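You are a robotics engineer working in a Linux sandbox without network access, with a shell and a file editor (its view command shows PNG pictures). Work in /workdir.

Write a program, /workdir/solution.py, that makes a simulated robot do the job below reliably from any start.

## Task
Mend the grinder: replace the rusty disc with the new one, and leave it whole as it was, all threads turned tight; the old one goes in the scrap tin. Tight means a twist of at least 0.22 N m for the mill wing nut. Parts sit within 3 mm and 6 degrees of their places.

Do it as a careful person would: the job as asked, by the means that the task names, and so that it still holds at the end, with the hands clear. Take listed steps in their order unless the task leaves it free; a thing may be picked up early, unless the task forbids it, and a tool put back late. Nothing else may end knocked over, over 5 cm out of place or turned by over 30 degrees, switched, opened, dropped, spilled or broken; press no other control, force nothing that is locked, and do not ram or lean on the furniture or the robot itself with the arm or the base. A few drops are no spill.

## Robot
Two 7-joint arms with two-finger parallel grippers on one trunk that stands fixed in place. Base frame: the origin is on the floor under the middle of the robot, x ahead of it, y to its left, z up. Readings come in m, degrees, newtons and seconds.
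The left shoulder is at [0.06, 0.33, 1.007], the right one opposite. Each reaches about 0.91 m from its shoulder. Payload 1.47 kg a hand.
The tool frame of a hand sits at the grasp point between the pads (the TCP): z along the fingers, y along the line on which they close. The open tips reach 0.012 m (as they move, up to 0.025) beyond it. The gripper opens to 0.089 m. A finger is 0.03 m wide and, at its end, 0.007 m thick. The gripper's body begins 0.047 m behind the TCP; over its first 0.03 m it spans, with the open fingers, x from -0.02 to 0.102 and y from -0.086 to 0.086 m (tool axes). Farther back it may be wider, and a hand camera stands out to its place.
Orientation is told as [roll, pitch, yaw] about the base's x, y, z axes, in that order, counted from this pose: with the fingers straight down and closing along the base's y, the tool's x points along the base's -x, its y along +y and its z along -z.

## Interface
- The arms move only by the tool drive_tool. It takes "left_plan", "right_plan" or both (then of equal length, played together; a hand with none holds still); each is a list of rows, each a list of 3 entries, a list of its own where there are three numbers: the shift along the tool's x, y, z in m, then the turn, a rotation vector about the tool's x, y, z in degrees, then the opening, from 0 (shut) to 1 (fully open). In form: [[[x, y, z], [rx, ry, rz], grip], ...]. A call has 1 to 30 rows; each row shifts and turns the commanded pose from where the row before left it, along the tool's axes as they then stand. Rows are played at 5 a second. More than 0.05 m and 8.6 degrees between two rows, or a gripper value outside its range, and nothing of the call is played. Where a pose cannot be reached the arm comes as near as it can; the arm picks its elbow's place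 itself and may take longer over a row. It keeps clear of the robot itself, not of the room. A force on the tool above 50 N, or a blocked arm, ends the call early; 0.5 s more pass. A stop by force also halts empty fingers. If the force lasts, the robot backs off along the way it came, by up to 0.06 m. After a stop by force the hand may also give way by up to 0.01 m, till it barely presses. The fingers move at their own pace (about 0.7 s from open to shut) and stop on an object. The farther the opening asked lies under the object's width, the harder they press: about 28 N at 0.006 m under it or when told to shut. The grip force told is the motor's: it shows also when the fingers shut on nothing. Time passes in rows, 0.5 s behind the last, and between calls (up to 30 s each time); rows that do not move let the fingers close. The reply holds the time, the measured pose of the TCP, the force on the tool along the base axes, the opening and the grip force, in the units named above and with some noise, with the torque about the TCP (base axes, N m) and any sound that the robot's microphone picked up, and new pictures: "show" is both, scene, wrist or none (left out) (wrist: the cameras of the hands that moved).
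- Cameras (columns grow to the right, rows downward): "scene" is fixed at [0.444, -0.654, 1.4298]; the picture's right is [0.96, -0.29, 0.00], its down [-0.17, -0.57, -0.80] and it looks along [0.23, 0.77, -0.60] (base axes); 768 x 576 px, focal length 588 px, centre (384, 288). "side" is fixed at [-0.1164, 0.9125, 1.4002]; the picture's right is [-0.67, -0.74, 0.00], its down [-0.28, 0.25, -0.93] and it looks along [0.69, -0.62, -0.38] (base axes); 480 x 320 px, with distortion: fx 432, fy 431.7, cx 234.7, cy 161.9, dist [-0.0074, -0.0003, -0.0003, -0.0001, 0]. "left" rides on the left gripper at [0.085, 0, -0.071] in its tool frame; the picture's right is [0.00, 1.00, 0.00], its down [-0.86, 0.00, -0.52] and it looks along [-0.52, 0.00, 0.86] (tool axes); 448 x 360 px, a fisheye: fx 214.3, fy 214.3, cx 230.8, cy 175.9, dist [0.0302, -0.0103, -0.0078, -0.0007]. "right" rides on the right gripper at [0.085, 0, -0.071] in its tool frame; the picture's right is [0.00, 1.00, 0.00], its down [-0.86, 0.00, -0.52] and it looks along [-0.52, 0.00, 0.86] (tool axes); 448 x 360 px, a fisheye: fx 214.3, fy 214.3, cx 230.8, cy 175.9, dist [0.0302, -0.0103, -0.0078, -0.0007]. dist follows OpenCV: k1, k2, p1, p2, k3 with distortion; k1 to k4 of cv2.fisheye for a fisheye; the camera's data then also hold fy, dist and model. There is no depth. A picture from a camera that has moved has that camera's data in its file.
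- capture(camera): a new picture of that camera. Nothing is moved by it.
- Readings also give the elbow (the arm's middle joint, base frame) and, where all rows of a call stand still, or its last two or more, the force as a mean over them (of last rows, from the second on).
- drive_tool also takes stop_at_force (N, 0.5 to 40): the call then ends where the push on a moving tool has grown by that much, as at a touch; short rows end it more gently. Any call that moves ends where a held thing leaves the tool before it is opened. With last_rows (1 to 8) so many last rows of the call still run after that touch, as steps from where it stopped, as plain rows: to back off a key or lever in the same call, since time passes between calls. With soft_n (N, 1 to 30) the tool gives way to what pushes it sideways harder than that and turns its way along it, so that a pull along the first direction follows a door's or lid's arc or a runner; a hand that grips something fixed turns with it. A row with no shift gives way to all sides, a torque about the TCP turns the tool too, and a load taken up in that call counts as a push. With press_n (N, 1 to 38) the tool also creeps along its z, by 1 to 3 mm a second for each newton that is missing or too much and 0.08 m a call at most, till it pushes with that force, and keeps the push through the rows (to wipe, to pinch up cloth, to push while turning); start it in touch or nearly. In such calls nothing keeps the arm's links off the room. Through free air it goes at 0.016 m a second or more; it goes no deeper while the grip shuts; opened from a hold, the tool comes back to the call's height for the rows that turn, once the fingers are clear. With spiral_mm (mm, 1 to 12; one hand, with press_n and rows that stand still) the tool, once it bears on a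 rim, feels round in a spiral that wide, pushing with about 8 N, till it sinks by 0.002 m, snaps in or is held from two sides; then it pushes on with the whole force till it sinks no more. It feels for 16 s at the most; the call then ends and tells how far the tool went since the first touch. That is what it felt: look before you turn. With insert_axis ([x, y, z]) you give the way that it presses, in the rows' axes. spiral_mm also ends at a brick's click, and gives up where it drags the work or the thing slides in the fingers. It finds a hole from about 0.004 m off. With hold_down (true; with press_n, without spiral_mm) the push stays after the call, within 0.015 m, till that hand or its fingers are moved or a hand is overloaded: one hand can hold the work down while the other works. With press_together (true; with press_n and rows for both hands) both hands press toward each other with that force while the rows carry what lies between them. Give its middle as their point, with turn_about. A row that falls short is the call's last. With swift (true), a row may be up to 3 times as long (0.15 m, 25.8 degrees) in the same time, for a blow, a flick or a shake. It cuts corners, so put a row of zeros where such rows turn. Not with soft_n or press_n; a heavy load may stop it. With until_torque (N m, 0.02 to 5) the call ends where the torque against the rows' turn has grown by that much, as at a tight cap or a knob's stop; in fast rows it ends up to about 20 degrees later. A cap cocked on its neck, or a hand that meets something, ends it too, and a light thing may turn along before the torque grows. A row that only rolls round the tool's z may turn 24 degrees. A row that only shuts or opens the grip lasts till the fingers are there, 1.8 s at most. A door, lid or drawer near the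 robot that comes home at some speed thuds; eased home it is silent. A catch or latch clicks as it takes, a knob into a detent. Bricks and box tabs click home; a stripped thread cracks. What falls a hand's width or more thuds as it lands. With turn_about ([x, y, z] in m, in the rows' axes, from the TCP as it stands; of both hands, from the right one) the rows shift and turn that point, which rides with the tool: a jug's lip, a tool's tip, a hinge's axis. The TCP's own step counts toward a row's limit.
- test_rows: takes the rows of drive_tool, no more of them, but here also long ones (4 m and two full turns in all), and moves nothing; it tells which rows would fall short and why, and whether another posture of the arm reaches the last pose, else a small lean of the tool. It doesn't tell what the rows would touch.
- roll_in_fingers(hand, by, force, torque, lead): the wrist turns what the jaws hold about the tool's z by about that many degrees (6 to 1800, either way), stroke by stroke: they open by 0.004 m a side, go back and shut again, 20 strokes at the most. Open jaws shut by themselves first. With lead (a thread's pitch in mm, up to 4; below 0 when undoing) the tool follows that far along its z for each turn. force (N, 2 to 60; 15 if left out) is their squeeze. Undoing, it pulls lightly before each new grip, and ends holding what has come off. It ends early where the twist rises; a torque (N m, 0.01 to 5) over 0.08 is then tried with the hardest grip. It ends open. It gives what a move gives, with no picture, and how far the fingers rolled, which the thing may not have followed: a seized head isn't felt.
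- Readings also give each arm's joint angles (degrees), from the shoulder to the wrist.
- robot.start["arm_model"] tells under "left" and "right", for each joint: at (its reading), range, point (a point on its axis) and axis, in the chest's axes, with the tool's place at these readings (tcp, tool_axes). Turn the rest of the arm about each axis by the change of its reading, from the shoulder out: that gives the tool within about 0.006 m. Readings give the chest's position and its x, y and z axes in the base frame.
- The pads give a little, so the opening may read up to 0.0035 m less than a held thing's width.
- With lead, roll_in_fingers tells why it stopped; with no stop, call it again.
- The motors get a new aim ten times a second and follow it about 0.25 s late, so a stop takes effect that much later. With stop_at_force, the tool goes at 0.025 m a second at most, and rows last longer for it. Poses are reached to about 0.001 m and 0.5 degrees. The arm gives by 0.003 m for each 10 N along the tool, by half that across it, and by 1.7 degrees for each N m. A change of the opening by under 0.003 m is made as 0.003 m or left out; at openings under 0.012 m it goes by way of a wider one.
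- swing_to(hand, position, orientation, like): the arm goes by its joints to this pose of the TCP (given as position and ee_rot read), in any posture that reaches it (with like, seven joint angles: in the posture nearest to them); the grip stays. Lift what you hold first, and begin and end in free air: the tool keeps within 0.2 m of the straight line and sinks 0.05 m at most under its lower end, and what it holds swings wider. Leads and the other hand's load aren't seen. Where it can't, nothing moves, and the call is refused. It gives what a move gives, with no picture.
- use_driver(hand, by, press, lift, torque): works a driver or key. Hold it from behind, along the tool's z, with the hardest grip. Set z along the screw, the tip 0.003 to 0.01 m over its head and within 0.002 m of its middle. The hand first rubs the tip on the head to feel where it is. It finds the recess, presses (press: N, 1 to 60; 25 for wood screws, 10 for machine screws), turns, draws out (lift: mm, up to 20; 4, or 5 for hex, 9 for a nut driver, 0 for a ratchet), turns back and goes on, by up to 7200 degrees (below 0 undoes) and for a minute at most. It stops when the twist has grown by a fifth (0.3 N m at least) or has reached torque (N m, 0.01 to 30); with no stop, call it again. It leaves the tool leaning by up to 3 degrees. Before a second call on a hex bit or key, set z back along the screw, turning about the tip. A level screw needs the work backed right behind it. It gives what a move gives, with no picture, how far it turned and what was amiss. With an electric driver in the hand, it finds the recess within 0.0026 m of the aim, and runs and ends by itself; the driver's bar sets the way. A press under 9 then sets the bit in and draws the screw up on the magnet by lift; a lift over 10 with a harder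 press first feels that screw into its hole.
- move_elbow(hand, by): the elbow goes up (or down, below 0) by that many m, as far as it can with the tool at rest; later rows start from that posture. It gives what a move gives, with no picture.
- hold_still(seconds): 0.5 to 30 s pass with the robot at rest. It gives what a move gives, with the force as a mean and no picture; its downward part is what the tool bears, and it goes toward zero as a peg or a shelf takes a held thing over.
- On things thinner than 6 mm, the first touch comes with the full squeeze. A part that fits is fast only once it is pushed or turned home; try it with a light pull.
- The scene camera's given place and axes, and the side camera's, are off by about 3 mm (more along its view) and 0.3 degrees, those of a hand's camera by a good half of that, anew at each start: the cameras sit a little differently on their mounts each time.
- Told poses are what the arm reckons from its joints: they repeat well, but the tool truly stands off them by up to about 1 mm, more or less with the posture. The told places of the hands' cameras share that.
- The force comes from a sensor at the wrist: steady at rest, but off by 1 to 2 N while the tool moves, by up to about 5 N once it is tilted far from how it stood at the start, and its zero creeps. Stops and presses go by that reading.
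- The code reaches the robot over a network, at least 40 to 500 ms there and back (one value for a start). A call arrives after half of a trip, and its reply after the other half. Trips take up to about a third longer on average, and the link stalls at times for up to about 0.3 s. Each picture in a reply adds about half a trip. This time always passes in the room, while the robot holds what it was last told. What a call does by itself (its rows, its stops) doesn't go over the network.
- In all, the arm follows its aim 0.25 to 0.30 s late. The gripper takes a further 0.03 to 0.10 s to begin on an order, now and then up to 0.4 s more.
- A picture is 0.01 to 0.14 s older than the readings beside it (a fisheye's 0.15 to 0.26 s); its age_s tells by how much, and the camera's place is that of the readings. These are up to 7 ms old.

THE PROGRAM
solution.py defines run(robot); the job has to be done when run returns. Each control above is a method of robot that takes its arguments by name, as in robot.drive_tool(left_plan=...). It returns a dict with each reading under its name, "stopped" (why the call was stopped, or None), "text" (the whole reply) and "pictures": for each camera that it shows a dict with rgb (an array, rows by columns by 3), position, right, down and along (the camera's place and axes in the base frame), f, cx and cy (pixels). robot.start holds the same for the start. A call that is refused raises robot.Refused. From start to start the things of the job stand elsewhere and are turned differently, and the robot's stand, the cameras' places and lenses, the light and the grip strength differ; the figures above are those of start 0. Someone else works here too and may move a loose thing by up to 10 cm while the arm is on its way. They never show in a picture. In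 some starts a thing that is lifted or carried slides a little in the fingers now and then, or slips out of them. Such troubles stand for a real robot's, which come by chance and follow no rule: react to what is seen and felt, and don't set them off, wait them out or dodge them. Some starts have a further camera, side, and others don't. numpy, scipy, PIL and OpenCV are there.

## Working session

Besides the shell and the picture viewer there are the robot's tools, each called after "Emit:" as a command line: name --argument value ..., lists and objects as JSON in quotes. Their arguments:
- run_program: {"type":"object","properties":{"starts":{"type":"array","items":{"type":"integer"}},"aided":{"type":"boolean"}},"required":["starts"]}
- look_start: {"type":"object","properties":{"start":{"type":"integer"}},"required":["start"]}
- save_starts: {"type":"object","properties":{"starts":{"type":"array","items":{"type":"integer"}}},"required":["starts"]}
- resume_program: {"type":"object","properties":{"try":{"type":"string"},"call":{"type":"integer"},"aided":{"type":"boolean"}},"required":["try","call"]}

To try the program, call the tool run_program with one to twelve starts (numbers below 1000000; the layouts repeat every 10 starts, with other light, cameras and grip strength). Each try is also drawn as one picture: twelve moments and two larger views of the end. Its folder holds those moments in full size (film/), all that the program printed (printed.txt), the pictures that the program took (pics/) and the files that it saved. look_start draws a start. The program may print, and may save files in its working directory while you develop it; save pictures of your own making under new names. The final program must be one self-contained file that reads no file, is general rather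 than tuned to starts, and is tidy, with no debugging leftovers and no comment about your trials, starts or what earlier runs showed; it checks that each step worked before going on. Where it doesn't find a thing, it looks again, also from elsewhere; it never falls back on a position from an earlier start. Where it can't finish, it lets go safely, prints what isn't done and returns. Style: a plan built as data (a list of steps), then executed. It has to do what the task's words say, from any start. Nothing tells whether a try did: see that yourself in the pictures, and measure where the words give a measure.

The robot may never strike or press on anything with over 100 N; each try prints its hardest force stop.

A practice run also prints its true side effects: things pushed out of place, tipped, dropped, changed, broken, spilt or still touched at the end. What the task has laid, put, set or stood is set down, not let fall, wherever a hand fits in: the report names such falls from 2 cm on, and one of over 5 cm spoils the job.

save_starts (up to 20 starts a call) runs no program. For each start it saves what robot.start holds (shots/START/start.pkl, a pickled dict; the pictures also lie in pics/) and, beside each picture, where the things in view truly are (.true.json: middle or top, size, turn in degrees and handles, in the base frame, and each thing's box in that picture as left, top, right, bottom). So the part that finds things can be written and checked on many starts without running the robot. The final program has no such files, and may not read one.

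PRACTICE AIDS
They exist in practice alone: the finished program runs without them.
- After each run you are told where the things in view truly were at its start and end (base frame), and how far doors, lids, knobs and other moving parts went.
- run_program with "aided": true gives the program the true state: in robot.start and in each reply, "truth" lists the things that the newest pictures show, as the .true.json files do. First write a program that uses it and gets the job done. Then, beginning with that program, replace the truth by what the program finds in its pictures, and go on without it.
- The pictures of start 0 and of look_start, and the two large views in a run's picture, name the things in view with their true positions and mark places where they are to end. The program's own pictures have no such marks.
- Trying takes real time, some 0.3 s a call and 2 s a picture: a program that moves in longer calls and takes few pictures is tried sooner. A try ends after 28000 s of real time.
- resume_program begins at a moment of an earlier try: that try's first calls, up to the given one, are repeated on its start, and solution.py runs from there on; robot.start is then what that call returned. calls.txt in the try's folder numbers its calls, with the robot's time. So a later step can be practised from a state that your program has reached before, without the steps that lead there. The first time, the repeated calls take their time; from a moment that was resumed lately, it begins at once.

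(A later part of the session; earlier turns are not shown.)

```bash
cd /workdir/dev; cat src/a.py src/d.py; sed -n 1,225p src/e.py
```

```text
"""Mend the corn grinder: swap its rusty disc for the new one and put the old one in the scrap tin.

Things are found by their colour in the hand cameras, then measured by fitting models of their edges.
The job is the list PLAN at the end of this file. Lengths are in m (shapes in mm), angles in degrees.
"""
from contextlib import suppress
from dataclasses import dataclass
from itertools import product
from operator import itemgetter

import cv2
import numpy as np
from scipy.spatial import cKDTree
from scipy.spatial.transform import Rotation

MM = 0.001
UP = np.array([0.0, 0.0, 1.0])


class Setback(Exception):
    """A step didn't work this time."""


# ---------------------------------------------------------------- geometry

def turn(rotvec):
    return Rotation.from_rotvec(np.asarray(rotvec, float), degrees=True).as_matrix()


def norm(v):
    return np.linalg.norm(v, axis=-1)


def unit(v):
    return v / np.maximum(norm(v), 1e-12)[..., None]


def bearing(v):
    return float(np.degrees(np.arctan2(v[1], v[0])))


def wrap(angle, period=360.0):
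    return (angle + period / 2) % period - period / 2


def grid(radius, step):
    """Level offsets that fill a circle."""
    line = step * np.arange(-int(radius / step), int(radius / step) + 1)
    offsets = np.stack(np.meshgrid(line, line, 0.0), -1).reshape(-1, 3)
    return offsets[norm(offsets) <= radius]


class Pose:
    """A rigid placement; a * b puts b into a's frame."""

    def __init__(self, p=(0, 0, 0), R=None, yaw=0.0):
        self.p = np.array(p, float)
        self.R = turn([0, 0, yaw]) if R is None else R

    def __mul__(self, other):
        return Pose(self.put(other.p), self.R @ other.R)

    def inverse(self):
        return Pose(-self.R.T @ self.p, self.R.T)

    def put(self, points):
        return np.asarray(points, float) @ self.R.T + self.p

    def moved(self, shift=(0, 0, 0), rotvec=(0, 0, 0)):
        return Pose(self.p + shift, turn(rotvec) @ self.R)

    @property
    def yaw(self):
        return bearing(self.R[:, 0])

    @property
    def tilt(self):
        return float(np.degrees(np.arccos(np.clip(self.R[2, 2], -1, 1))))


# ---------------------------------------------------------------- arms

# A stance is [x, y, z, yaw, lean x, lean y] of a tool. Its yaw runs on past 180; the lean is where the fingers point.
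FINGERS_DOWN = np.diag([-1.0, 1.0, -1.0])
FULL_OPENING = 0.089


def stance(p, yaw, lean=(0, 0)):
    return np.array([*p, yaw, *lean], float)


def raised(s, height, yaw=0.0):
    return s + [0, 0, height, yaw, 0, 0]


def pose_of(s):
    return Pose(s[:3], turn([s[5], -s[4], 0]) @ turn([0, 0, s[3]]) @ FINGERS_DOWN)


def stance_of(pose, near_yaw):
    fingers = pose.R[:, 2]
    lean = unit(fingers[:2]) * np.degrees(np.arctan2(norm(fingers[:2]), -fingers[2]))
    yaw = bearing((turn([-lean[1], lean[0], 0]) @ pose.R @ FINGERS_DOWN)[:, 0])
    return stance(pose.p, near_yaw + wrap(yaw - near_yaw), lean)


def camera_of(picture):
    return Pose(picture["position"], np.stack([picture[k] for k in ("right", "down", "along")], 1))


class Arm:
    """One arm with its gripper and camera. Rows count from the commanded stance, so that is kept as aim."""

    def __init__(self, robot, hand):
        self.robot, self.hand = robot, hand
        self.side = 1 if hand == "left" else -1
        self.shoulder = np.array(robot.start["chest position"]) + (0.06, 0.33 * self.side, 0)
        self.read(robot.start)
        self.aim, self.opening = self.now.copy(), self.width
        self.tool_in_camera = camera_of(robot.start["pictures"][hand]).inverse() * self.tool
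        self.mount = np.zeros(6)
        self.load, self.held = None, None  # the part in the jaws, and its pose in the tool's frame

    def read(self, reply):
        def reading(name):
            return np.array(reply[f"{self.hand}_{name}"], float)

        rotation = Rotation.from_euler("xyz", reading("ee_rot"), degrees=True).as_matrix()
        self.tool = Pose(reading("position"), rotation @ FINGERS_DOWN)
        self.width, self.force, self.twist = float(reading("width")), reading("wrist_force"), reading("wrist_torque")[2]
        self.joints = reading("joint angles")
        roll = self.side * self.joints[6]
        self.now = stance_of(self.tool, 180 * self.side + roll)
        self.yaw_range = self.now[3] - roll + np.array([-168, 168])

    def look(self):
        picture = self.robot.capture(camera=self.hand)["pictures"][self.hand]
        told = camera_of(picture)
        return View(picture, told, told * self.tool_in_camera, self.width, self.mount)

    def outward(self, p):
        return unit(p[:2] - self.shoulder[:2])

    def easy_yaw(self, p):
        """The yaw at this place that leaves the wrist about in the middle of its range."""
        return 180 * self.side + bearing(self.outward(p))

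    def spare_reach(self, s):
        """How much farther out the tool could go, with a margin."""
        fingers = pose_of(s).R[:, 2]
        flange = s[:3] - 0.247 * fingers - self.shoulder
        wrist = flange - 0.076 * unit(flange - (flange @ fingers) * fingers)
        return np.sqrt(max(0.6488 ** 2 - wrist[2] ** 2, 0)) - 0.008 - norm(wrist[:2])

    def leaned(self, s, direction=None):
        """The stance, leaned outward (or that way) just enough to be in reach."""
        step = np.r_[0, 0, 0, 0, self.outward(s) if direction is None else direction]
        return next((s + k * step for k in range(60) if self.spare_reach(s + k * step) >= 0), s + 60 * step)

    def drawn_in(self, s):
        """The stance, moved toward the shoulder just enough to be in reach."""
        return s + np.r_[min(self.spare_reach(s), 0) * self.outward(s), 0, 0, 0, 0]

    def play(self, way, **options):
        """Drive through these stances, one to a row. Tells whether the move was stopped."""
        for first in range(0, len(way), 30):
            rows, last = [], pose_of(self.aim)
            for aim in way[first:first + 30]:
                step, last = last.inverse() * pose_of(aim), pose_of(aim)
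                rows.append([step.p.tolist(), Rotation.from_matrix(step.R).as_rotvec(degrees=True).tolist(),
                             min(self.opening / FULL_OPENING, 1.0)])
            reply = self.robot.drive_tool(**{self.hand + "_plan": rows}, **options)
            self.read(reply)
            self.aim, stopped = aim, bool(reply["stopped"])
            miss = self.now - self.aim
            short = norm(miss[:3]) > (10 + norm(self.force)) * MM or norm(miss[3:]) > 5  # the arm gives under a load
            if stopped or short or "press_n" in options:
                self.aim = self.now.copy()
            if self.load and self.width < 0.01:
                part, self.load = self.load, None
                part.pose, part.lost = self.tool * self.held, True
                raise Setback(f"the {part.name} slipped out of the fingers")
            if stopped:
                return True
            if short and "press_n" not in options:
                raise Setback(f"the {self.hand} arm fell short of its aim")
        return False

    def line(self, goal, start=None, step=0.035, angle=8.0):
        start = self.aim if start is None else start
        change = goal - start
        count = int(np.ceil(max(norm(change[:3]) / step, norm(change[3:]) / angle, 1e-9)))
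        return [start + change * (k + 1) / count for k in range(count)]

    def go(self, *goals):
        """Move through free air by way of these stances: long turns on the spot, and slower on the way down."""
        way = [self.aim]
        for goal in goals:
            if abs(goal[3] - way[-1][3]) > 60:
                way += self.line(raised(way[-1], 0, goal[3] - way[-1][3]), way[-1], angle=22.5)
            way += self.line(goal, way[-1], step=0.018 if way[-1][2] - goal[2] > norm((goal - way[-1])[:2]) else 0.035)
        if self.play(way[1:] + way[-1:]):
            raise Setback(f"the {self.hand} arm met something on its way")
        miss = self.now - self.aim  # a small one is mostly chance, a large one is not
        self.aim = self.aim + miss * (1.0 if norm(miss[:3]) > 2.5 * MM else 0.4)

    def feel(self, goal, force, step=0.004):
        """Move slowly toward a stance; tells whether a touch ended the move."""
        return self.play(self.line(goal, step=step), stop_at_force=force)

    def jaws(self, opening):
        self.opening = opening
        self.play([self.aim])

    def unwind(self):
        """Swing to the posture with the shoulder in the middle of its range; the tool ends where it is."""
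        orientation = Rotation.from_matrix(self.tool.R @ FINGERS_DOWN).as_euler("xyz", degrees=True)
        self.read(self.robot.swing_to(hand=self.hand, position=self.tool.p.tolist(), orientation=orientation.tolist(),
                                      like=[0, -20, 0, 110, 0, 90, float(self.joints[6])]))
        self.aim = self.now.copy()

    def twist_at_rest(self):
        self.play([self.aim] * 2)
        return self.twist


# ---------------------------------------------------------------- the job

SPARE_OPENING = 0.018


class Grip:
    """A way to take a part: by the point z on its axis, at one of these yaws from the part's.

    Where room is short, the hand may lean, or stand off that point across the fingers.
    """
    sidestep = 0.0

    def __init__(self, yaws, z, width, leans=range(-28, 29, 7), shifts=()):
        self.yaws, self.z, self.width, self.leans, self.shifts = np.array(yaws), z, width, leans, shifts
        self.hand = hand_shape(width + SPARE_OPENING, whole=True)

    def stance(self, shape, pose, yaw):
        return stance_of(pose * Pose(self.z * UP, turn([0, 0, yaw - pose.yaw]) @ FINGERS_DOWN), yaw)

    def beside(self, s):
        """Where the hand comes down for a grasp at this stance."""
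        return s + np.r_[self.sidestep * pose_of(s).R[:2, 0], 0, 0, 0, 0]


class SideGrip(Grip):
    """The same for a fallen part. The finger tips go down to the board, and stand ahead of that point by so much."""

    def __init__(self, yaws, z, width, ahead=0.0, lean=0):
        super().__init__(yaws, z, width, leans=())
        self.ahead, self.lean = ahead, lean

    def stance(self, shape, pose, yaw):
        p = pose.put(self.z * UP) + self.ahead * np.cross(pose.R[:, 0], UP)
        p[2] = shape.bounds(pose)[0][2] + tip_length(self.width) + corner_dip(self.lean) + 0.5 * MM
        return stance(p, yaw, self.lean * turn([0, 0, yaw])[:2, 0])


class RimGrip(Grip):
    """For an upturned disc. It only just fits between the jaws, so they come down beside it and slide on."""
    sidestep = 0.035

    def stance(self, shape, pose, yaw):
        return stance(pose.put(self.z * UP), yaw)


class UnderGrip(Grip):
    """For an upturned yoke: by its bar, from underneath."""

    def stance(self, shape, pose, yaw):
        return stance_of(pose * Pose(self.z * UP, yaw=pose.yaw - yaw + 180), yaw)


def side_grips(z, width, height):
    """Across its axis with its top toward the camera and its foot standing out of the jaws; or by its two ends."""
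    return [SideGrip(yaws, z, width, 0.006) for yaws in ((90,), (75, 105))] + [SideGrip((0, 180), height / 2, height)]


ALL_ROUND = range(0, 360, 15)
BY_HUB = Grip((0, 180), 0.027, 0.0168, shifts=(-0.01, 0.01))
BY_WING_TIPS = Grip((90, 270), 0.028, 0.037, shifts=(-0.01, 0.01))
BY_BAR, BY_BOSS = Grip((0, 180), 0.026, 0.024), Grip(ALL_ROUND, 0.035, 0.0215)
# The best grip comes first.
GRIPS = {NUT: [BY_HUB, BY_WING_TIPS], YOKE: [BY_BAR, BY_BOSS], CUP: [Grip(ALL_ROUND, 0.027, 0.026)],
         DISC: [Grip(range(30, 360, 60), 0.037, 0.028)]}
SIDE_GRIPS = {NUT: side_grips(0.016, 0.0364, 0.0216), YOKE: side_grips(0.019, 0.0215, 0.034),
              CUP: side_grips(0.014, 0.026, 0.016)}
UPTURNED_GRIPS = {NUT: SIDE_GRIPS[NUT], CUP: [SideGrip(ALL_ROUND, 0.008, 0.026, lean=18)],
                  DISC: [RimGrip(ALL_ROUND, -0.002, 0.0865, leans=())], YOKE: [UnderGrip((0, 180), -0.018, 0.024)]}


@dataclass(eq=False)
class Part:
    name: str
    shape: Shape
    material: str
    seat: Pose       # its place in the grinder
    entry: float     # how far above its seat it first meets the shaft or the studs
    symmetry: float  # the turn after which it looks the same
    mounted: bool = True
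    rise: float = 0.0  # how high it stands over its seat, when mounted
    pose: Pose = None  # where it was last seen, when not
    spot: Pose = None  # a place on the board that is kept free for it
    lost: bool = False

    @property
    def fallen(self):
        return not self.mounted and self.pose is not None and self.pose.tilt > (90 if self.shape is DISC else 45)

    @property
    def upside_down(self):
        """Whether it lies so, and is too large to be tipped over by one hand."""
        return self.fallen and (self.shape is DISC or (self.shape is YOKE and self.pose.tilt > 150))

    @property
    def grips(self):
        if self.fallen:
            return (UPTURNED_GRIPS if self.upside_down or self.pose.tilt > 150 else SIDE_GRIPS)[self.shape]
        return GRIPS[self.shape][:1] if self.mounted else GRIPS[self.shape]


@dataclass
class Grasp:
    stance: np.ndarray
    grip: Grip
    yaw: float      # the tool's, counted from the part's
    stretch: float  # the lean that it takes to reach so far
    room: float     # round the hand

    @property
    def cramped(self):
        return self.room < MIN_ROOM


def make_parts():
    def seat(z, x=0):
        return Pose((x * MM, 0, z * MM))

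    parts = [
        Part("first wing nut", NUT, "steel", seat(126, -STUD_X), 0.016, 180),
        Part("second wing nut", NUT, "steel", seat(126, STUD_X), 0.016, 180),
        Part("yoke", YOKE, "red", seat(118), 0.024, 180),
        Part("thrust cup", CUP, "brass", seat(100), 0.006, 15),
        Part("rusty disc", DISC, "rust", seat(79), 0.027, 60),
        Part("new disc", DISC, "steel", seat(79), 0.027, 60, mounted=False),
    ]
    return {part.name: part for part in parts}


LOOKOUTS = [stance((0.56, y, 1.03), 170, (25, 0)) for y in (0.16, 0.38, -0.02)]
HANDOVER = stance((0.42, 0.02, 1.06), 180, (0, -90))
GOOD_FIT = 0.55      # share of edge points met, from which a thing counts as seen
SURE_FIT = 0.72
GOOD_TINT = 0.38     # the same for the share of its pixels that have its tint
SURE_RANGE = 0.35    # a view from farther off is not enough to tell how a lost part lies
SAFE_HEIGHT = 0.195  # of the TCP over the board: a held part clears the grinder
LOW_HEIGHT = 0.085   # the same, for everything else on the board
HOVER = 0.032        # over a grasp, for a close look
PAST_WINGS = 0.05    # the opening at which the jaws turn round a wing nut
MAX_LEAN = 15
STEEP = 68           # the lean at which a part that was taken on its side stands well enough to fall upright
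MIN_ROOM, AMPLE_ROOM = 2 * MM, 20 * MM
SEATED = 4 * MM
PITCH = 1.25 * MM
THREAD = 8 * MM      # how far a nut runs from its first thread to its seat
SNUG, TIGHT = 0.14, 0.34  # N m; the latter has a margin over the 0.22 asked for
BOARD_THICKNESS = 0.01
TIN_SIZE, TIN_FLOOR, TIN_RIM = np.array([0.15, 0.13]), 0.004, 0.022


class Job:
    def __init__(self, robot):
        self.arms = self.left, self.right = Arm(robot, "left"), Arm(robot, "right")
        self.parts = make_parts()
        self.grinder = self.home = self.board = self.tin = None
        self.blocked = []   # points where something unknown was felt
        self.failed = []    # grasps of loose parts that didn't work
        self.caught = None  # the pose of a part that was found caught on the grinder
        self.scrapped = False

    # ------------------------------------------------------------ what is where

    @property
    def level(self):
        return self.grinder.p[2]

    def place_of(self, part):
        return (self.grinder * part.seat).moved(part.rise * UP) if part.mounted else part.pose

    def assembly(self):
        return [(BODY, Pose())] + [(p.shape, p.seat.moved(p.rise * UP)) for p in self.parts.values() if p.mounted]

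    def covered(self, part):
        """Whether another part sits in this one's seat, or over it."""
        return any(p.mounted and p is not part and p.shape is not NUT and p.seat.p[2] >= part.seat.p[2]
                   for p in self.parts.values())

    def loose_parts(self):
        return [p for p in self.parts.values() if not (p.mounted or p.lost or (p.material == "rust" and self.scrapped))]

    def solids(self, but=None, view=None):
        """Everything known as [(shape, pose)], apart from one thing; a held part only for a view of it."""
        loads = [arm.load for arm in self.arms]
        solids = [] if but is BODY else [(BODY, self.grinder)]
        solids += [(p.shape, self.place_of(p)) for p in self.parts.values()
                   if p is not but and p not in loads and not p.lost and self.place_of(p)]
        if view:
            solids += [(arm.load.shape, arm.tool * arm.held) for arm in self.arms if arm.load and arm.load is not but]
        return solids

    def obstacles(self, but):
        """Points on everything but this part."""
        solids = self.solids(but) + [(TIN, self.tin)] * (self.tin is not None)
        return np.vstack([pose.put(shape.points) for shape, pose in solids] + self.blocked)

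    def on_board(self, p):
        """How far inside the board's edge a point is."""
        return cv2.pointPolygonTest(self.board, (float(p[0]), float(p[1])), True)

    def in_tin(self, p, margin=0.0):
        return self.tin is not None and np.all(np.abs(self.tin.inverse().put(p)[:2]) < TIN_SIZE / 2 - margin)

    def on_top(self, p):
        """Whether a point is as high as the grinder's plate or yoke."""
        return p[2] > self.level + 0.06

    def perches(self):
        """Places on top of the grinder where a small part may come to lie."""
        mounted = [part.shape for part in self.parts.values() if part.mounted]
        on_yoke = [(x, 0, 126) for x in (-50, -25, 25, 50) if YOKE in mounted]
        return self.grinder.put(MM * np.array([*circle(30, 86 if DISC in mounted else 79, n=8), *on_yoke]))

    def floors(self, p):
        """The levels at which a thing may lie here."""
        if self.on_top(p):
            return [p[2]]
        if self.in_tin(p):
            return [self.level + TIN_FLOOR]
        return [self.level] + [self.level - BOARD_THICKNESS] * (self.on_board(p) < 0.01)

    def other(self, arm):
        return self.right if arm is self.left else self.left

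    # ------------------------------------------------------------ seeing

    def spot_grinder(self, view):
```

```bash
cd /workdir/dev; sed -n 225,660p src/e.py
```

```text
    def spot_grinder(self, view):
        """Find the whole grinder by its red yoke; how large it looks tells how far it is."""
        eye = view.camera.p
        for patch, length, _ in view.patches("red", eye[2] - 0.25, bridge=25)[:3]:
            tops = [eye + (patch.p - eye) * shown / length for shown in np.arange(0.11, 0.172, 0.004)]
            poses = [Pose(top - 0.124 * UP, yaw=patch.yaw + angle) for top in tops for angle in (-2, 2, 178, 182)]
            pose = view.match(BODY, poses, grid(0.016, 0.0025))
            pose, share = fit([view], self.assembly(), pose, ANY_HEIGHT, reaches=(5, 4, 3, 2, 2))
            if share > GOOD_FIT:
                self.grinder = pose
                return True
        return False

    def sight_grinder(self, view, radius=0.006):
        others = self.solids(BODY, view)
        pose = view.match(BODY, turned(self.grinder, np.arange(-radius, radius * 1.01, 0.006) * 500),
                          grid(radius, max(0.0015, radius / 40)), others)
        pose, share = fit_one(view, BODY, pose, LEVEL, [(s, pose * at) for s, at in self.assembly()[1:]] + others)
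        seen = share > GOOD_FIT and view.in_sight(pose.put(BODY.points), []).mean() > 0.3
        if seen:
            self.grinder = pose
        return seen

    def sight_mounted(self, view, part):
        """Look for a part on its shaft or studs; notes how high it stands, and how a nut or a lost disc is turned."""
        others, seat = self.solids(part, view), self.grinder * part.seat
        turns = part.shape is NUT or (part.shape is DISC and part.lost)
        poses = turned(seat, range(0, part.symmetry, 6)) if turns else [seat]
        pose = view.match(part.shape, poses, np.outer(np.arange(-MM, part.entry + 2 * MM, MM), UP), others)
        pose, share = fit_one(view, part.shape, pose, (0.3, 0.3, 3, 0, 0, 0 if part.shape is CUP else 5), others)
        rise = pose.p[2] - seat.p[2]
        if share < (SURE_FIT if part.lost and part.shape is NUT else GOOD_FIT) and part.shape is not CUP:
            return False  # the cup's edges are too faint to go by
        if rise < -SEATED or view.tinted(part.shape, pose, part.material)[0] < GOOD_TINT:
            return False
        if part.name == "new disc" and not view.smooth(pose.put(circle(32, 7, n=144) * MM), others):
            return False  # the grooved plate under it has the same outline and tint
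        if turns:
            part.seat = Pose(part.seat.p, yaw=pose.yaw - self.grinder.yaw)
        part.mounted, part.lost, part.rise = True, False, rise if rise > SEATED else 0.0
        return True

    def fit_loose(self, view, part, seed, others):
        """The best fit of a part that rests near the seed in one of its ways: its score and its pose."""
        best = (0.0, seed)
        for z, (shape, rest) in product(self.floors(seed.p), RESTS[part.shape]):
            propped = 0 < rest.tilt < 45
            if best[0] > SURE_FIT and (propped or (shape in (DISC, YOKE) and rest.tilt > 150)):
                continue
            angles = np.arange(0, 360, 10) if rest.tilt else np.arange(0, part.symmetry, 6)
            if shape is YOKE:
                angles = np.add.outer((0, 180) if rest.tilt else 0, range(-6, 7, 3)).ravel()
            poses = [Pose((*seed.p[:2], z), yaw=seed.yaw + angle) * rest for angle in angles]
            pose = view.match(shape, poses, grid(0.015, 0.0015), others)
            play = PROPPED if propped else LEVEL if view.mount.any() else NEAR_LEVEL
            pose, share = fit_one(view, shape, pose, play, others)
            points = pose.put(shape.points)
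            apart = min(other.gap(at.inverse().put([points.mean(0)])) for other, at in others) > 2 * MM
            if apart and view.in_sight(points, others).mean() > 0.6:
                on, around = view.tinted(shape, pose, part.material)  # a piece of some larger thing may fit as well
                doubt = max(0.6 - on, 0) if self.on_top(pose.p) else around * (1 if part.lost else 0.5)
                score = share - doubt - 0.04 * bool(rest.tilt)
                if shape is CUP:  # its outline fits either way up, so its hollow decides
                    score += 0.22 * max(pose.R[:, 2] @ unit(pose.p - view.camera.p), 0)
                if shape is YOKE and rest.tilt < 150:  # the same, and its steel knob decides
                    score -= max(0.3 - 0.6 * view.tinted(KNOB, pose, "steel")[0], 0)
                if score > best[0] and (part.shape is NUT or on > GOOD_TINT):
                    best = score, pose.moved((z - shape.bounds(pose)[0][2]) * UP)
        return best

    def sight_loose(self, view, part):
        """Look for a part off the grinder, first where it was, then wherever its tint shows."""
        others = self.solids(part, view)
        if self.caught and part.pose is self.caught and not part.lost:
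            return fit_one(view, part.shape, part.pose, (1, 1, 1, 1, 1, 1), others)[1] > GOOD_FIT
        size = np.ptp(part.shape.points, axis=0)
        thin, bridge = {DISC: (6, 3), YOKE: (3, 25), CUP: (3, 3), NUT: (2, 5)}[part.shape]
        patches = view.patches(part.material, self.level + size[2] / 2, others, thin, bridge)
        seeds = [seed for seed, length, _ in patches if 0.35 < length / size[0] < 1.6 and self.on_board(seed.p) > -0.15]
        if part.pose:
            low, high = part.shape.bounds(part.pose)
            last = Pose((*(low + high)[:2] / 2, self.level if part.lost else low[2]), yaw=part.pose.yaw)
            seeds = [last] + sorted(seeds[:10], key=lambda seed: norm(seed.p - last.p))
        score, pose = GOOD_FIT, None
        for seed in seeds[:8]:
            if score < SURE_FIT:
                score, pose = max((score, pose), self.fit_loose(view, part, seed, others), key=itemgetter(0))
        if pose:
            part.pose, part.mounted, part.lost = pose, False, False
        return pose is not None

    def sight_perched(self, views, part):
        """Look for a small part on the grinder. There is much there that looks like it, so all views have to agree."""
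        others, found = self.solids(part), [(0.0, None)]
        for view, p in product(views, self.perches()):
            score, pose = self.fit_loose(view, part, Pose(p), others)
            if score > GOOD_FIT:
                shape = min(RESTS[part.shape], key=lambda rest: abs(rest[1].tilt - pose.tilt))[0]
                found.append(fit(views, [(shape, Pose())], pose, LEVEL, others)[::-1])
        share, pose = max(found, key=itemgetter(0))
        if share > GOOD_FIT:
            part.pose, part.lost = pose, False
        return share > GOOD_FIT

    def sight_caught(self, views, part):
        """The same for a large part, which may have come to rest at any angle."""
        others, seat, best = self.solids(part), self.grinder.put(self.parts["new disc"].seat.p), GOOD_FIT
        starts = [Pose(0.11 * UP), *(Pose(p * MM, turn([40, 0, 0])) for p in circle(55, 85, n=4))]
        for start in starts:
            for guess in fit_outline(views, part.shape, part.material, self.grinder * start):
                pose, share = fit(views, [(part.shape, Pose())], guess, ANY_WAY, others, FAR_REACHES)
                shown = np.mean([view.in_sight(pose.put(part.shape.points), others) for view in views])
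                if share > best and shown > 0.5 and norm(pose.p - seat) > 0.012:  # or else it is the plate
                    best, part.pose, part.lost, self.caught = share, pose, False, pose
        return best > GOOD_FIT

    def sight_part(self, view, part):
        """Look for a part where it is thought to be; a lost one may have fallen onto its seat, if that is open."""
        if self.covered(part):
            return self.sight_grinder(view) if part.mounted else self.sight_loose(view, part)
        if part.mounted or (part.lost and norm(self.grinder.p - view.camera.p) < SURE_RANGE):
            if self.sight_grinder(view) and self.sight_mounted(view, part):
                return True
        return not part.mounted and self.sight_loose(view, part)

    def sight_tin(self, view):
        others = self.solids(view=view)
        for patch, length, _ in view.patches("blue", self.level + TIN_RIM, bridge=15)[:2]:
            seeds = turned(Pose((*patch.p[:2], self.level), yaw=patch.yaw), (-4, 0, 4, 86, 90, 94))
            pose = view.match(TIN, seeds + [self.tin] * (self.tin is not None), grid(0.04, 0.003), others)
            pose, share = fit_one(view, TIN, pose, NEAR_LEVEL, others)
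            if length > 0.08 and share > 0.8 and view.in_sight(pose.put(TIN.points), others).mean() > 0.35:
                self.tin = Pose((*pose.p[:2], self.level), pose.R)
                return True
        return False

    def sight_held(self, arm, view):
        """Measure how the part lies in the jaws.

        On a small part a slide down the fingers looks like a shift across them; if large, it is taken for a slide.
        """
        shape, axes, before = arm.load.shape, view.tool.R, view.tool * arm.held
        poses = turned(before, {NUT: range(-24, 25, 6), YOKE: (-3, 0, 3)}.get(shape, [0]))
        turns = {CUP: (0.3, 0, 0), NUT: (0.3, 1, 8), YOKE: (0.3, 1, 2), DISC: (0.3, 1, 0.3)}[shape]

        def measure(across, down):
            shifts = np.meshgrid(across * np.linspace(-1, 1, 9), np.linspace(-4, 4, 11), down * np.linspace(0, 2, 5))
            pose = view.match(shape, poses, np.stack(shifts, -1).reshape(-1, 3) * MM @ axes.T)
            return fit_one(view, shape, pose, (across, 1.5, down, *turns), axes=axes)

        small = shape in (CUP, NUT)
        pose, share = measure(3, 0.1 if small else 3)
        if small and (share < 0.7 or abs((pose.p - before.p) @ axes[:, 0]) > 1.8 * MM):
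            slid, slid_share = measure(0.3, 3)
            if slid_share > share - 0.05:
                pose, share = slid, slid_share
        if share > GOOD_FIT:
            arm.held = view.tool.inverse() * pose
        return share > GOOD_FIT

    def over(self, arm, place, yaw=0):
        """A stance from which to look down on a place."""
        p = np.r_[place.p[:2], self.level + SAFE_HEIGHT]
        return arm.drawn_in(stance(p, arm.easy_yaw(p) + yaw))

    def search(self, arm, name, sight, last_place=None):
        """Look from one place after another till sight(view) finds the thing."""
        spots = [self.over(arm, last_place, yaw) for yaw in (0, 100, -100) if last_place]
        for spot in spots + [s * (1, arm.side, 1, arm.side, 1, 1) for s in LOOKOUTS]:
            self.travel(arm, spot)
            if sight(arm.look()):
                return
        raise Setback(f"the {name} is nowhere to be seen")

    def look_round(self):
        """Three views of the grinder, from all round."""
        arm, views = self.left, []
        over = self.grinder.p + (SAFE_HEIGHT + 0.005) * UP
        for yaw in arm.easy_yaw(over) + np.array([-100, 0, 100]):
            self.travel(arm, arm.drawn_in(stance(over, yaw)))
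            views.append(arm.look())
        return views

    def find_grinder(self):
        """Look for the grinder afresh. Where someone else has put it, that is its place from now on."""
        before = self.grinder
        self.search(self.left, "grinder", lambda view: self.sight_grinder(view, 0.11), before)
        if self.home is not None and norm(self.grinder.p - before.p) > 0.02:
            self.home = self.home.moved(self.grinder.p - before.p, (0, 0, self.grinder.yaw - before.yaw))

    def find_part(self, part):
        """Look for a part round its last place and from afar, then on top of the grinder, then under it."""
        def sight(view):
            seen = self.sight_part(view, part)
            if seen and not part.mounted and norm(part.pose.p - view.camera.p) > SURE_RANGE:
                glimpse, part.lost = part.pose, True
                self.travel(arm, self.over(arm, glimpse))
                seen = self.sight_loose(arm.look(), part) and norm(part.pose.p - glimpse.p) < 0.04
            if not seen:
                part.pose, part.lost = place, True
            return seen

        place = self.place_of(part)
        if part.mounted:
            self.find_grinder()
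            if self.covered(part):
                return
        part.pose, part.mounted, part.lost = place, False, True
        arm = self.left if place.p[1] > -0.05 else self.right
        try:
            self.search(arm, part.name, sight, place)
        except Setback:
            if norm(place.p[:2] - self.grinder.p[:2]) > 0.3:
                raise
            sight_on_top = self.sight_perched if part.shape in (NUT, CUP) else self.sight_caught
            if not sight_on_top(self.look_round(), part):
                self.slide_away_from(part)
                self.search(arm, part.name, sight, place)

    # ------------------------------------------------------------ moving about

    def rest(self, arm):
        home = stance((0.38, 0.38 * arm.side, 1.06), np.clip(arm.aim[3], *(150 * np.array([-1, 1]) + 180 * arm.side)))
        if norm(arm.aim[:3] - home[:3]) > 0.02:
            self.travel(arm, home)

    def travel(self, arm, goal):
        """Go up, across and down, no higher than what stands on the way calls for. Steep leans change aloft."""
        if goal[0] > 0.45:
            self.rest(self.other(arm))
        start = arm.aim
        if self.grinder is None or (norm(goal[:2] - start[:2]) < 0.01 and norm(goal[3:] - start[3:]) < 10):
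            return arm.go(goal)
        near = norm(along(start[:2], goal[:2], 0.01) - self.grinder.p[:2]).min() < 0.23
        z = self.level + (SAFE_HEIGHT if near or max(norm(start[4:]), norm(goal[4:])) > 45 else LOW_HEIGHT)

        def way_up(s):
            high = arm.drawn_in(raised(s, z - s[2])) if s[2] < z else s
            return [high, arm.drawn_in(stance(high[:3], high[3]))] if norm(s[4:]) > 45 else [high]

        arm.go(*way_up(start), *way_up(goal)[::-1], goal)

    def clearance(self, hand, s, points):
        """The room round the hand on its way down to this stance, and from whatever stands beyond the board."""
        tool = pose_of(s)
        corners = np.maximum(tool.put(np.vstack(hand.hulls[-4:-1]))[:, :2], (self.grinder.p[0], -np.inf))
        near = np.vstack([points[norm(points[:, :2] - s[:2]) < 0.16 + 0.003 * norm(s[4:])], s[:3] - UP])
        lowered = np.vstack([near - drop * UP for drop in (0, 0.03, 0.06, 0.09, 0.12)])
        return min(hand.gap(tool.inverse().put(lowered)), 0.07 + min(map(self.on_board, corners)), AMPLE_ROOM)

    def grasps(self, arm, part):
        """All grasps of a part that are in reach, each with the effort it takes: lean, a turned wrist, a poor grip."""
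        pose = self.place_of(part)
        easy = arm.easy_yaw(pose.p)
        for rank, grip in enumerate(part.grips):
            yaws = easy + wrap(pose.yaw + grip.yaws - easy)
            leans, shifts = ((), ()) if part.mounted else (grip.leans, grip.shifts)
            for yaw in yaws[np.abs(yaws - easy) < 160]:
                plain, forward = grip.stance(part.shape, pose, yaw), turn([0, 0, yaw])[:2, 0]
                outward = forward * np.sign(forward @ arm.outward(plain))
                stretch = max(norm(arm.leaned(s, outward) - s) for s in (plain, grip.beside(plain)))
                for lean, shift in product((stretch, *leans), (0, *shifts)):
                    s = plain + np.r_[shift * forward, corner_dip(lean), 0, lean * outward]
                    if (lean, shift) == (stretch, 0) or arm.spare_reach(s) > 0:
                        effort = abs(lean) + abs(yaw - easy) / 60 + 20 * rank + 25 * bool(shift)
                        yield effort, Grasp(s, grip, yaw - pose.yaw, stretch, AMPLE_ROOM)

    def grasp_for(self, arm, part, planned=None):
        """The best grasp of a part: with little effort, room round the hand and little change of plan."""
        points = self.obstacles(part)
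        points = points[points[:, 2] > part.shape.bounds(self.place_of(part))[0][2] + 3 * MM]  # not what it lies on
        best, least_cost = None, np.inf
        for cost, grasp in sorted(self.grasps(arm, part), key=itemgetter(0)):
            cost += norm(grasp.stance[3:] - planned.stance[3:]) / 3 if planned else 0
            cost += 50 * sum(grasp.grip is bad.grip and abs(grasp.stance[3] - bad.stance[3]) < 20
                             for bad in self.failed if norm(grasp.stance[:3] - bad.stance[:3]) < 0.02)
            if cost < least_cost:
                if not part.mounted:
                    grasp.room = self.clearance(grasp.grip.hand, grasp.stance, points)
                cost += np.interp(grasp.room, (-0.01, 0.99 * MIN_ROOM, MIN_ROOM, AMPLE_ROOM), (400, 120, 18, 0))
                if cost < least_cost:
                    best, least_cost = grasp, cost
        return best

    def landing(self, arm, part):
        """How a part is set down with the tool at yaw 0: its pose, and the holds [(hand, tool)] that need room there.

        A fallen part is tipped toward upright if the hold allows it: onto its side, and from there onto its foot.
        """
        grips = GRIPS if arm.load is not part or not part.fallen else UPTURNED_GRIPS if part.upside_down else SIDE_GRIPS
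        best = grips[part.shape][0]

        def best_hold(pose):
            return best.hand, pose_of(best.stance(part.shape, pose, pose.yaw + best.yaws[0]))

        if arm.load is not part:
            rest = Pose(yaw=-best.yaws[0])
            return rest, [best_hold(rest)]
        if part.fallen:
            tipping = STEEP if part.pose.tilt < 105 else min(STEEP, part.pose.tilt - 85)
            lean = -tipping if abs(arm.held.R[1, 2]) < 0.7 and not part.upside_down else 0
            rest = part.shape.resting(pose_of(stance((0, 0, 0), 0, (lean, 0))).R @ arm.held.R)
        else:
            rest = Pose(yaw=-stance_of(arm.held.inverse(), 0)[3])
        holds = [(hand_shape(arm.width + SPARE_OPENING, whole=True), rest * arm.held.inverse())]
        return rest, holds + [best_hold(rest)] * (rest.tilt > 45)

    def free_spot(self, arm, part, wish):
        """A pose on bare board for a part, as near to the wish as there is room, and the tool's yaw there."""
        kept = [p.spot.put(p.shape.points) for p in self.parts.values() if p.spot and p is not part]
        seats = [(self.grinder * p.seat).put(p.shape.points) for p in self.parts.values()]
        points = np.vstack([self.obstacles(part), *seats, *kept])
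        nearest, (rest, holds) = cKDTree(points[:, :2]), self.landing(arm, part)
        places = [p for p in self.grinder.p + grid(0.6, 0.01) if self.on_board(p) > 0.025 and not self.in_tin(p)
                  and arm.spare_reach(stance(p + LOW_HEIGHT * UP, 0)) > 0]
        for gap, edge, room in ((0.015 if part.shape is DISC else 0.036, 0.008, 0.015), (0.012, -0.01, 0.015),
                                (0.006, -0.025, 0.006)):
            for p in sorted(places, key=lambda p: norm(p[:2] - wish[:2])):
                easy = arm.easy_yaw(p)
                for yaw in easy + np.array([0, 30, -30, 60, -60, 90, -90]):
                    spot = Pose(p, yaw=yaw)
                    outline = (spot * rest).put(part.shape.points)[:, :2]
                    if nearest.query(outline)[0].min() > gap and min(map(self.on_board, outline)) > edge:
                        stances = [(hand, stance_of(spot * tool, yaw)) for hand, tool in holds]
                        if all(abs(s[3] - easy) < 155 and arm.spare_reach(s) > 0
                               and self.clearance(hand, s, points) > room for hand, s in stances):
                            return spot * rest, yaw
        raise Setback(f"there is no free place for the {part.name}")

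    def carrying_to(self, arm, pose, near_yaw):
        """The stance that brings the held part to this pose, or to one that looks the same."""
        options = [stance_of(alike * arm.held.inverse(), near_yaw)
                   for alike in turned(pose, np.arange(0, 360, arm.load.symmetry))]
        return min(options, key=lambda s: abs(s[3] - near_yaw))

    # ------------------------------------------------------------ taking and leaving parts

    def reach_for(self, arm, part):
        """Look at the part from close by, then put the open jaws round it."""
        planned = self.grasp_for(arm, part)
        for _ in range(6):
            if planned.cramped and self.make_room(arm, part, planned):
                planned = self.grasp_for(arm, part)
                continue
            arm.opening = planned.grip.width + SPARE_OPENING
            self.travel(arm, arm.drawn_in(raised(planned.stance, HOVER)))
            seen = self.sight_part(arm.look(), part)
            if not seen:
                self.find_part(part)
            grasp = self.grasp_for(arm, part, planned)
            change = grasp.stance - planned.stance
            if (seen and grasp.grip is planned.grip and (planned.cramped or not grasp.cramped)
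                    and norm(change[:2]) < 0.012 and norm(change[3:]) < 25):
                break
            planned = grasp
        else:
            raise Setback(f"the hand doesn't get at the {part.name}")
        beside = grasp.grip.beside(grasp.stance)
        arm.go(raised(beside, HOVER if grasp.cramped else 0.025))
        stopped = arm.feel(beside, 4) or (grasp.grip.sidestep and arm.feel(grasp.stance, 8))
        if stopped and (arm.now[2] > grasp.stance[2] + 2.5 * MM or norm((arm.now - grasp.stance)[:2]) > 0.008):
            self.failed += [grasp] * (not part.mounted)
            raise Setback(f"the fingers met something beside the {part.name}")
        return grasp

    def take(self, arm, part, grasp):
        """Shut the jaws on a part and lift it free."""
        if arm.opening:
            arm.jaws(0)
        if abs(arm.width - grasp.grip.width) > 0.003:
            self.failed += [grasp] * (not part.mounted)
            part.lost = part.mounted and part.shape is DISC  # it may stand turned on its shaft
            raise Setback(f"the fingers missed the {part.name}")
        part.pose = self.place_of(part)
        held = arm.tool.inverse() * part.pose.moved(rotvec=(0, 0, arm.now[3] - grasp.yaw - part.pose.yaw))
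        arm.load, arm.held = part, held.moved((0, -held.put(grasp.grip.z * UP)[1], 0))
        mounted, part.mounted = part.mounted, False
        lift = max(part.entry - part.rise, 0) if mounted else part.entry * (part.pose is self.caught)
        if arm.feel(raised(arm.aim, 0.005 + lift), 10):
            part.mounted = mounted
            self.let_go(arm)
            raise Setback(f"the {part.name} doesn't come free")

    def pick(self, arm, part):
        """Get a part into the jaws, upright: a nut is run off its stud, and what has fallen over is stood up first."""
        for _ in range(6):
            if arm.load is not part:
                self.line_up(part)
                grasp = self.reach_for(arm, part)
                if part.mounted and part.shape is NUT and part.rise < THREAD + SEATED:
                    self.unscrew(part, grasp)
                self.take(arm, part, grasp)
            if part.pose.tilt < 5 or (part.upside_down and (arm is self.right or part.material == "rust")):
                return
            if part.upside_down:
                self.turn_over(part)
            else:
                self.set_down(arm, self.parking)
        raise Setback(f"the {part.name} doesn't stay upright")

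    def let_go(self, arm):
        """Open the jaws and draw the hand back over the part."""
        if arm.load:
            arm.load.pose, arm.load = arm.tool * arm.held, None
        if not arm.opening:
            arm.jaws(arm.width + SPARE_OPENING)
        arm.go(arm.drawn_in(raised(arm.aim, HOVER)))

    def set_down(self, arm, wish):
        part = arm.load
        pose, yaw = self.free_spot(arm, part, wish)
        part.spot = None
        self.travel(arm, raised(self.carrying_to(arm, pose, yaw), 0.025))
        if not part.fallen:
            self.sight_held(arm, arm.look())
        goal = self.carrying_to(arm, pose, arm.aim[3])
        arm.go(raised(goal, 0.022))
        if not arm.feel(raised(goal, -0.008), 2.5) or arm.now[2] > goal[2] + (0.018 if part.fallen else 0.007):
            self.blocked.append(pose.put(part.shape.points))
            raise Setback(f"the {part.name} didn't meet the board")
        self.let_go(arm)
        if not self.sight_loose(arm.look(), part):
            self.find_part(part)

    def bring_to(self, arm, part):
        """If the part lies too far for this arm, have the other one put it nearer."""
        other = self.other(arm)
        if arm.load is part:
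            return
        if other.load is part or self.grasp_for(arm, part).stretch > max(MAX_LEAN, self.grasp_for(other, part).stretch):
            self.pick(other, part)
            self.set_down(other, arm.shoulder)

    def turn_over(self, part):
        """Hold an upturned part out sideways, and have the right hand take it by its top and stand it on the board."""
        giver, taker, grip = self.left, self.right, GRIPS[part.shape][-1]
```

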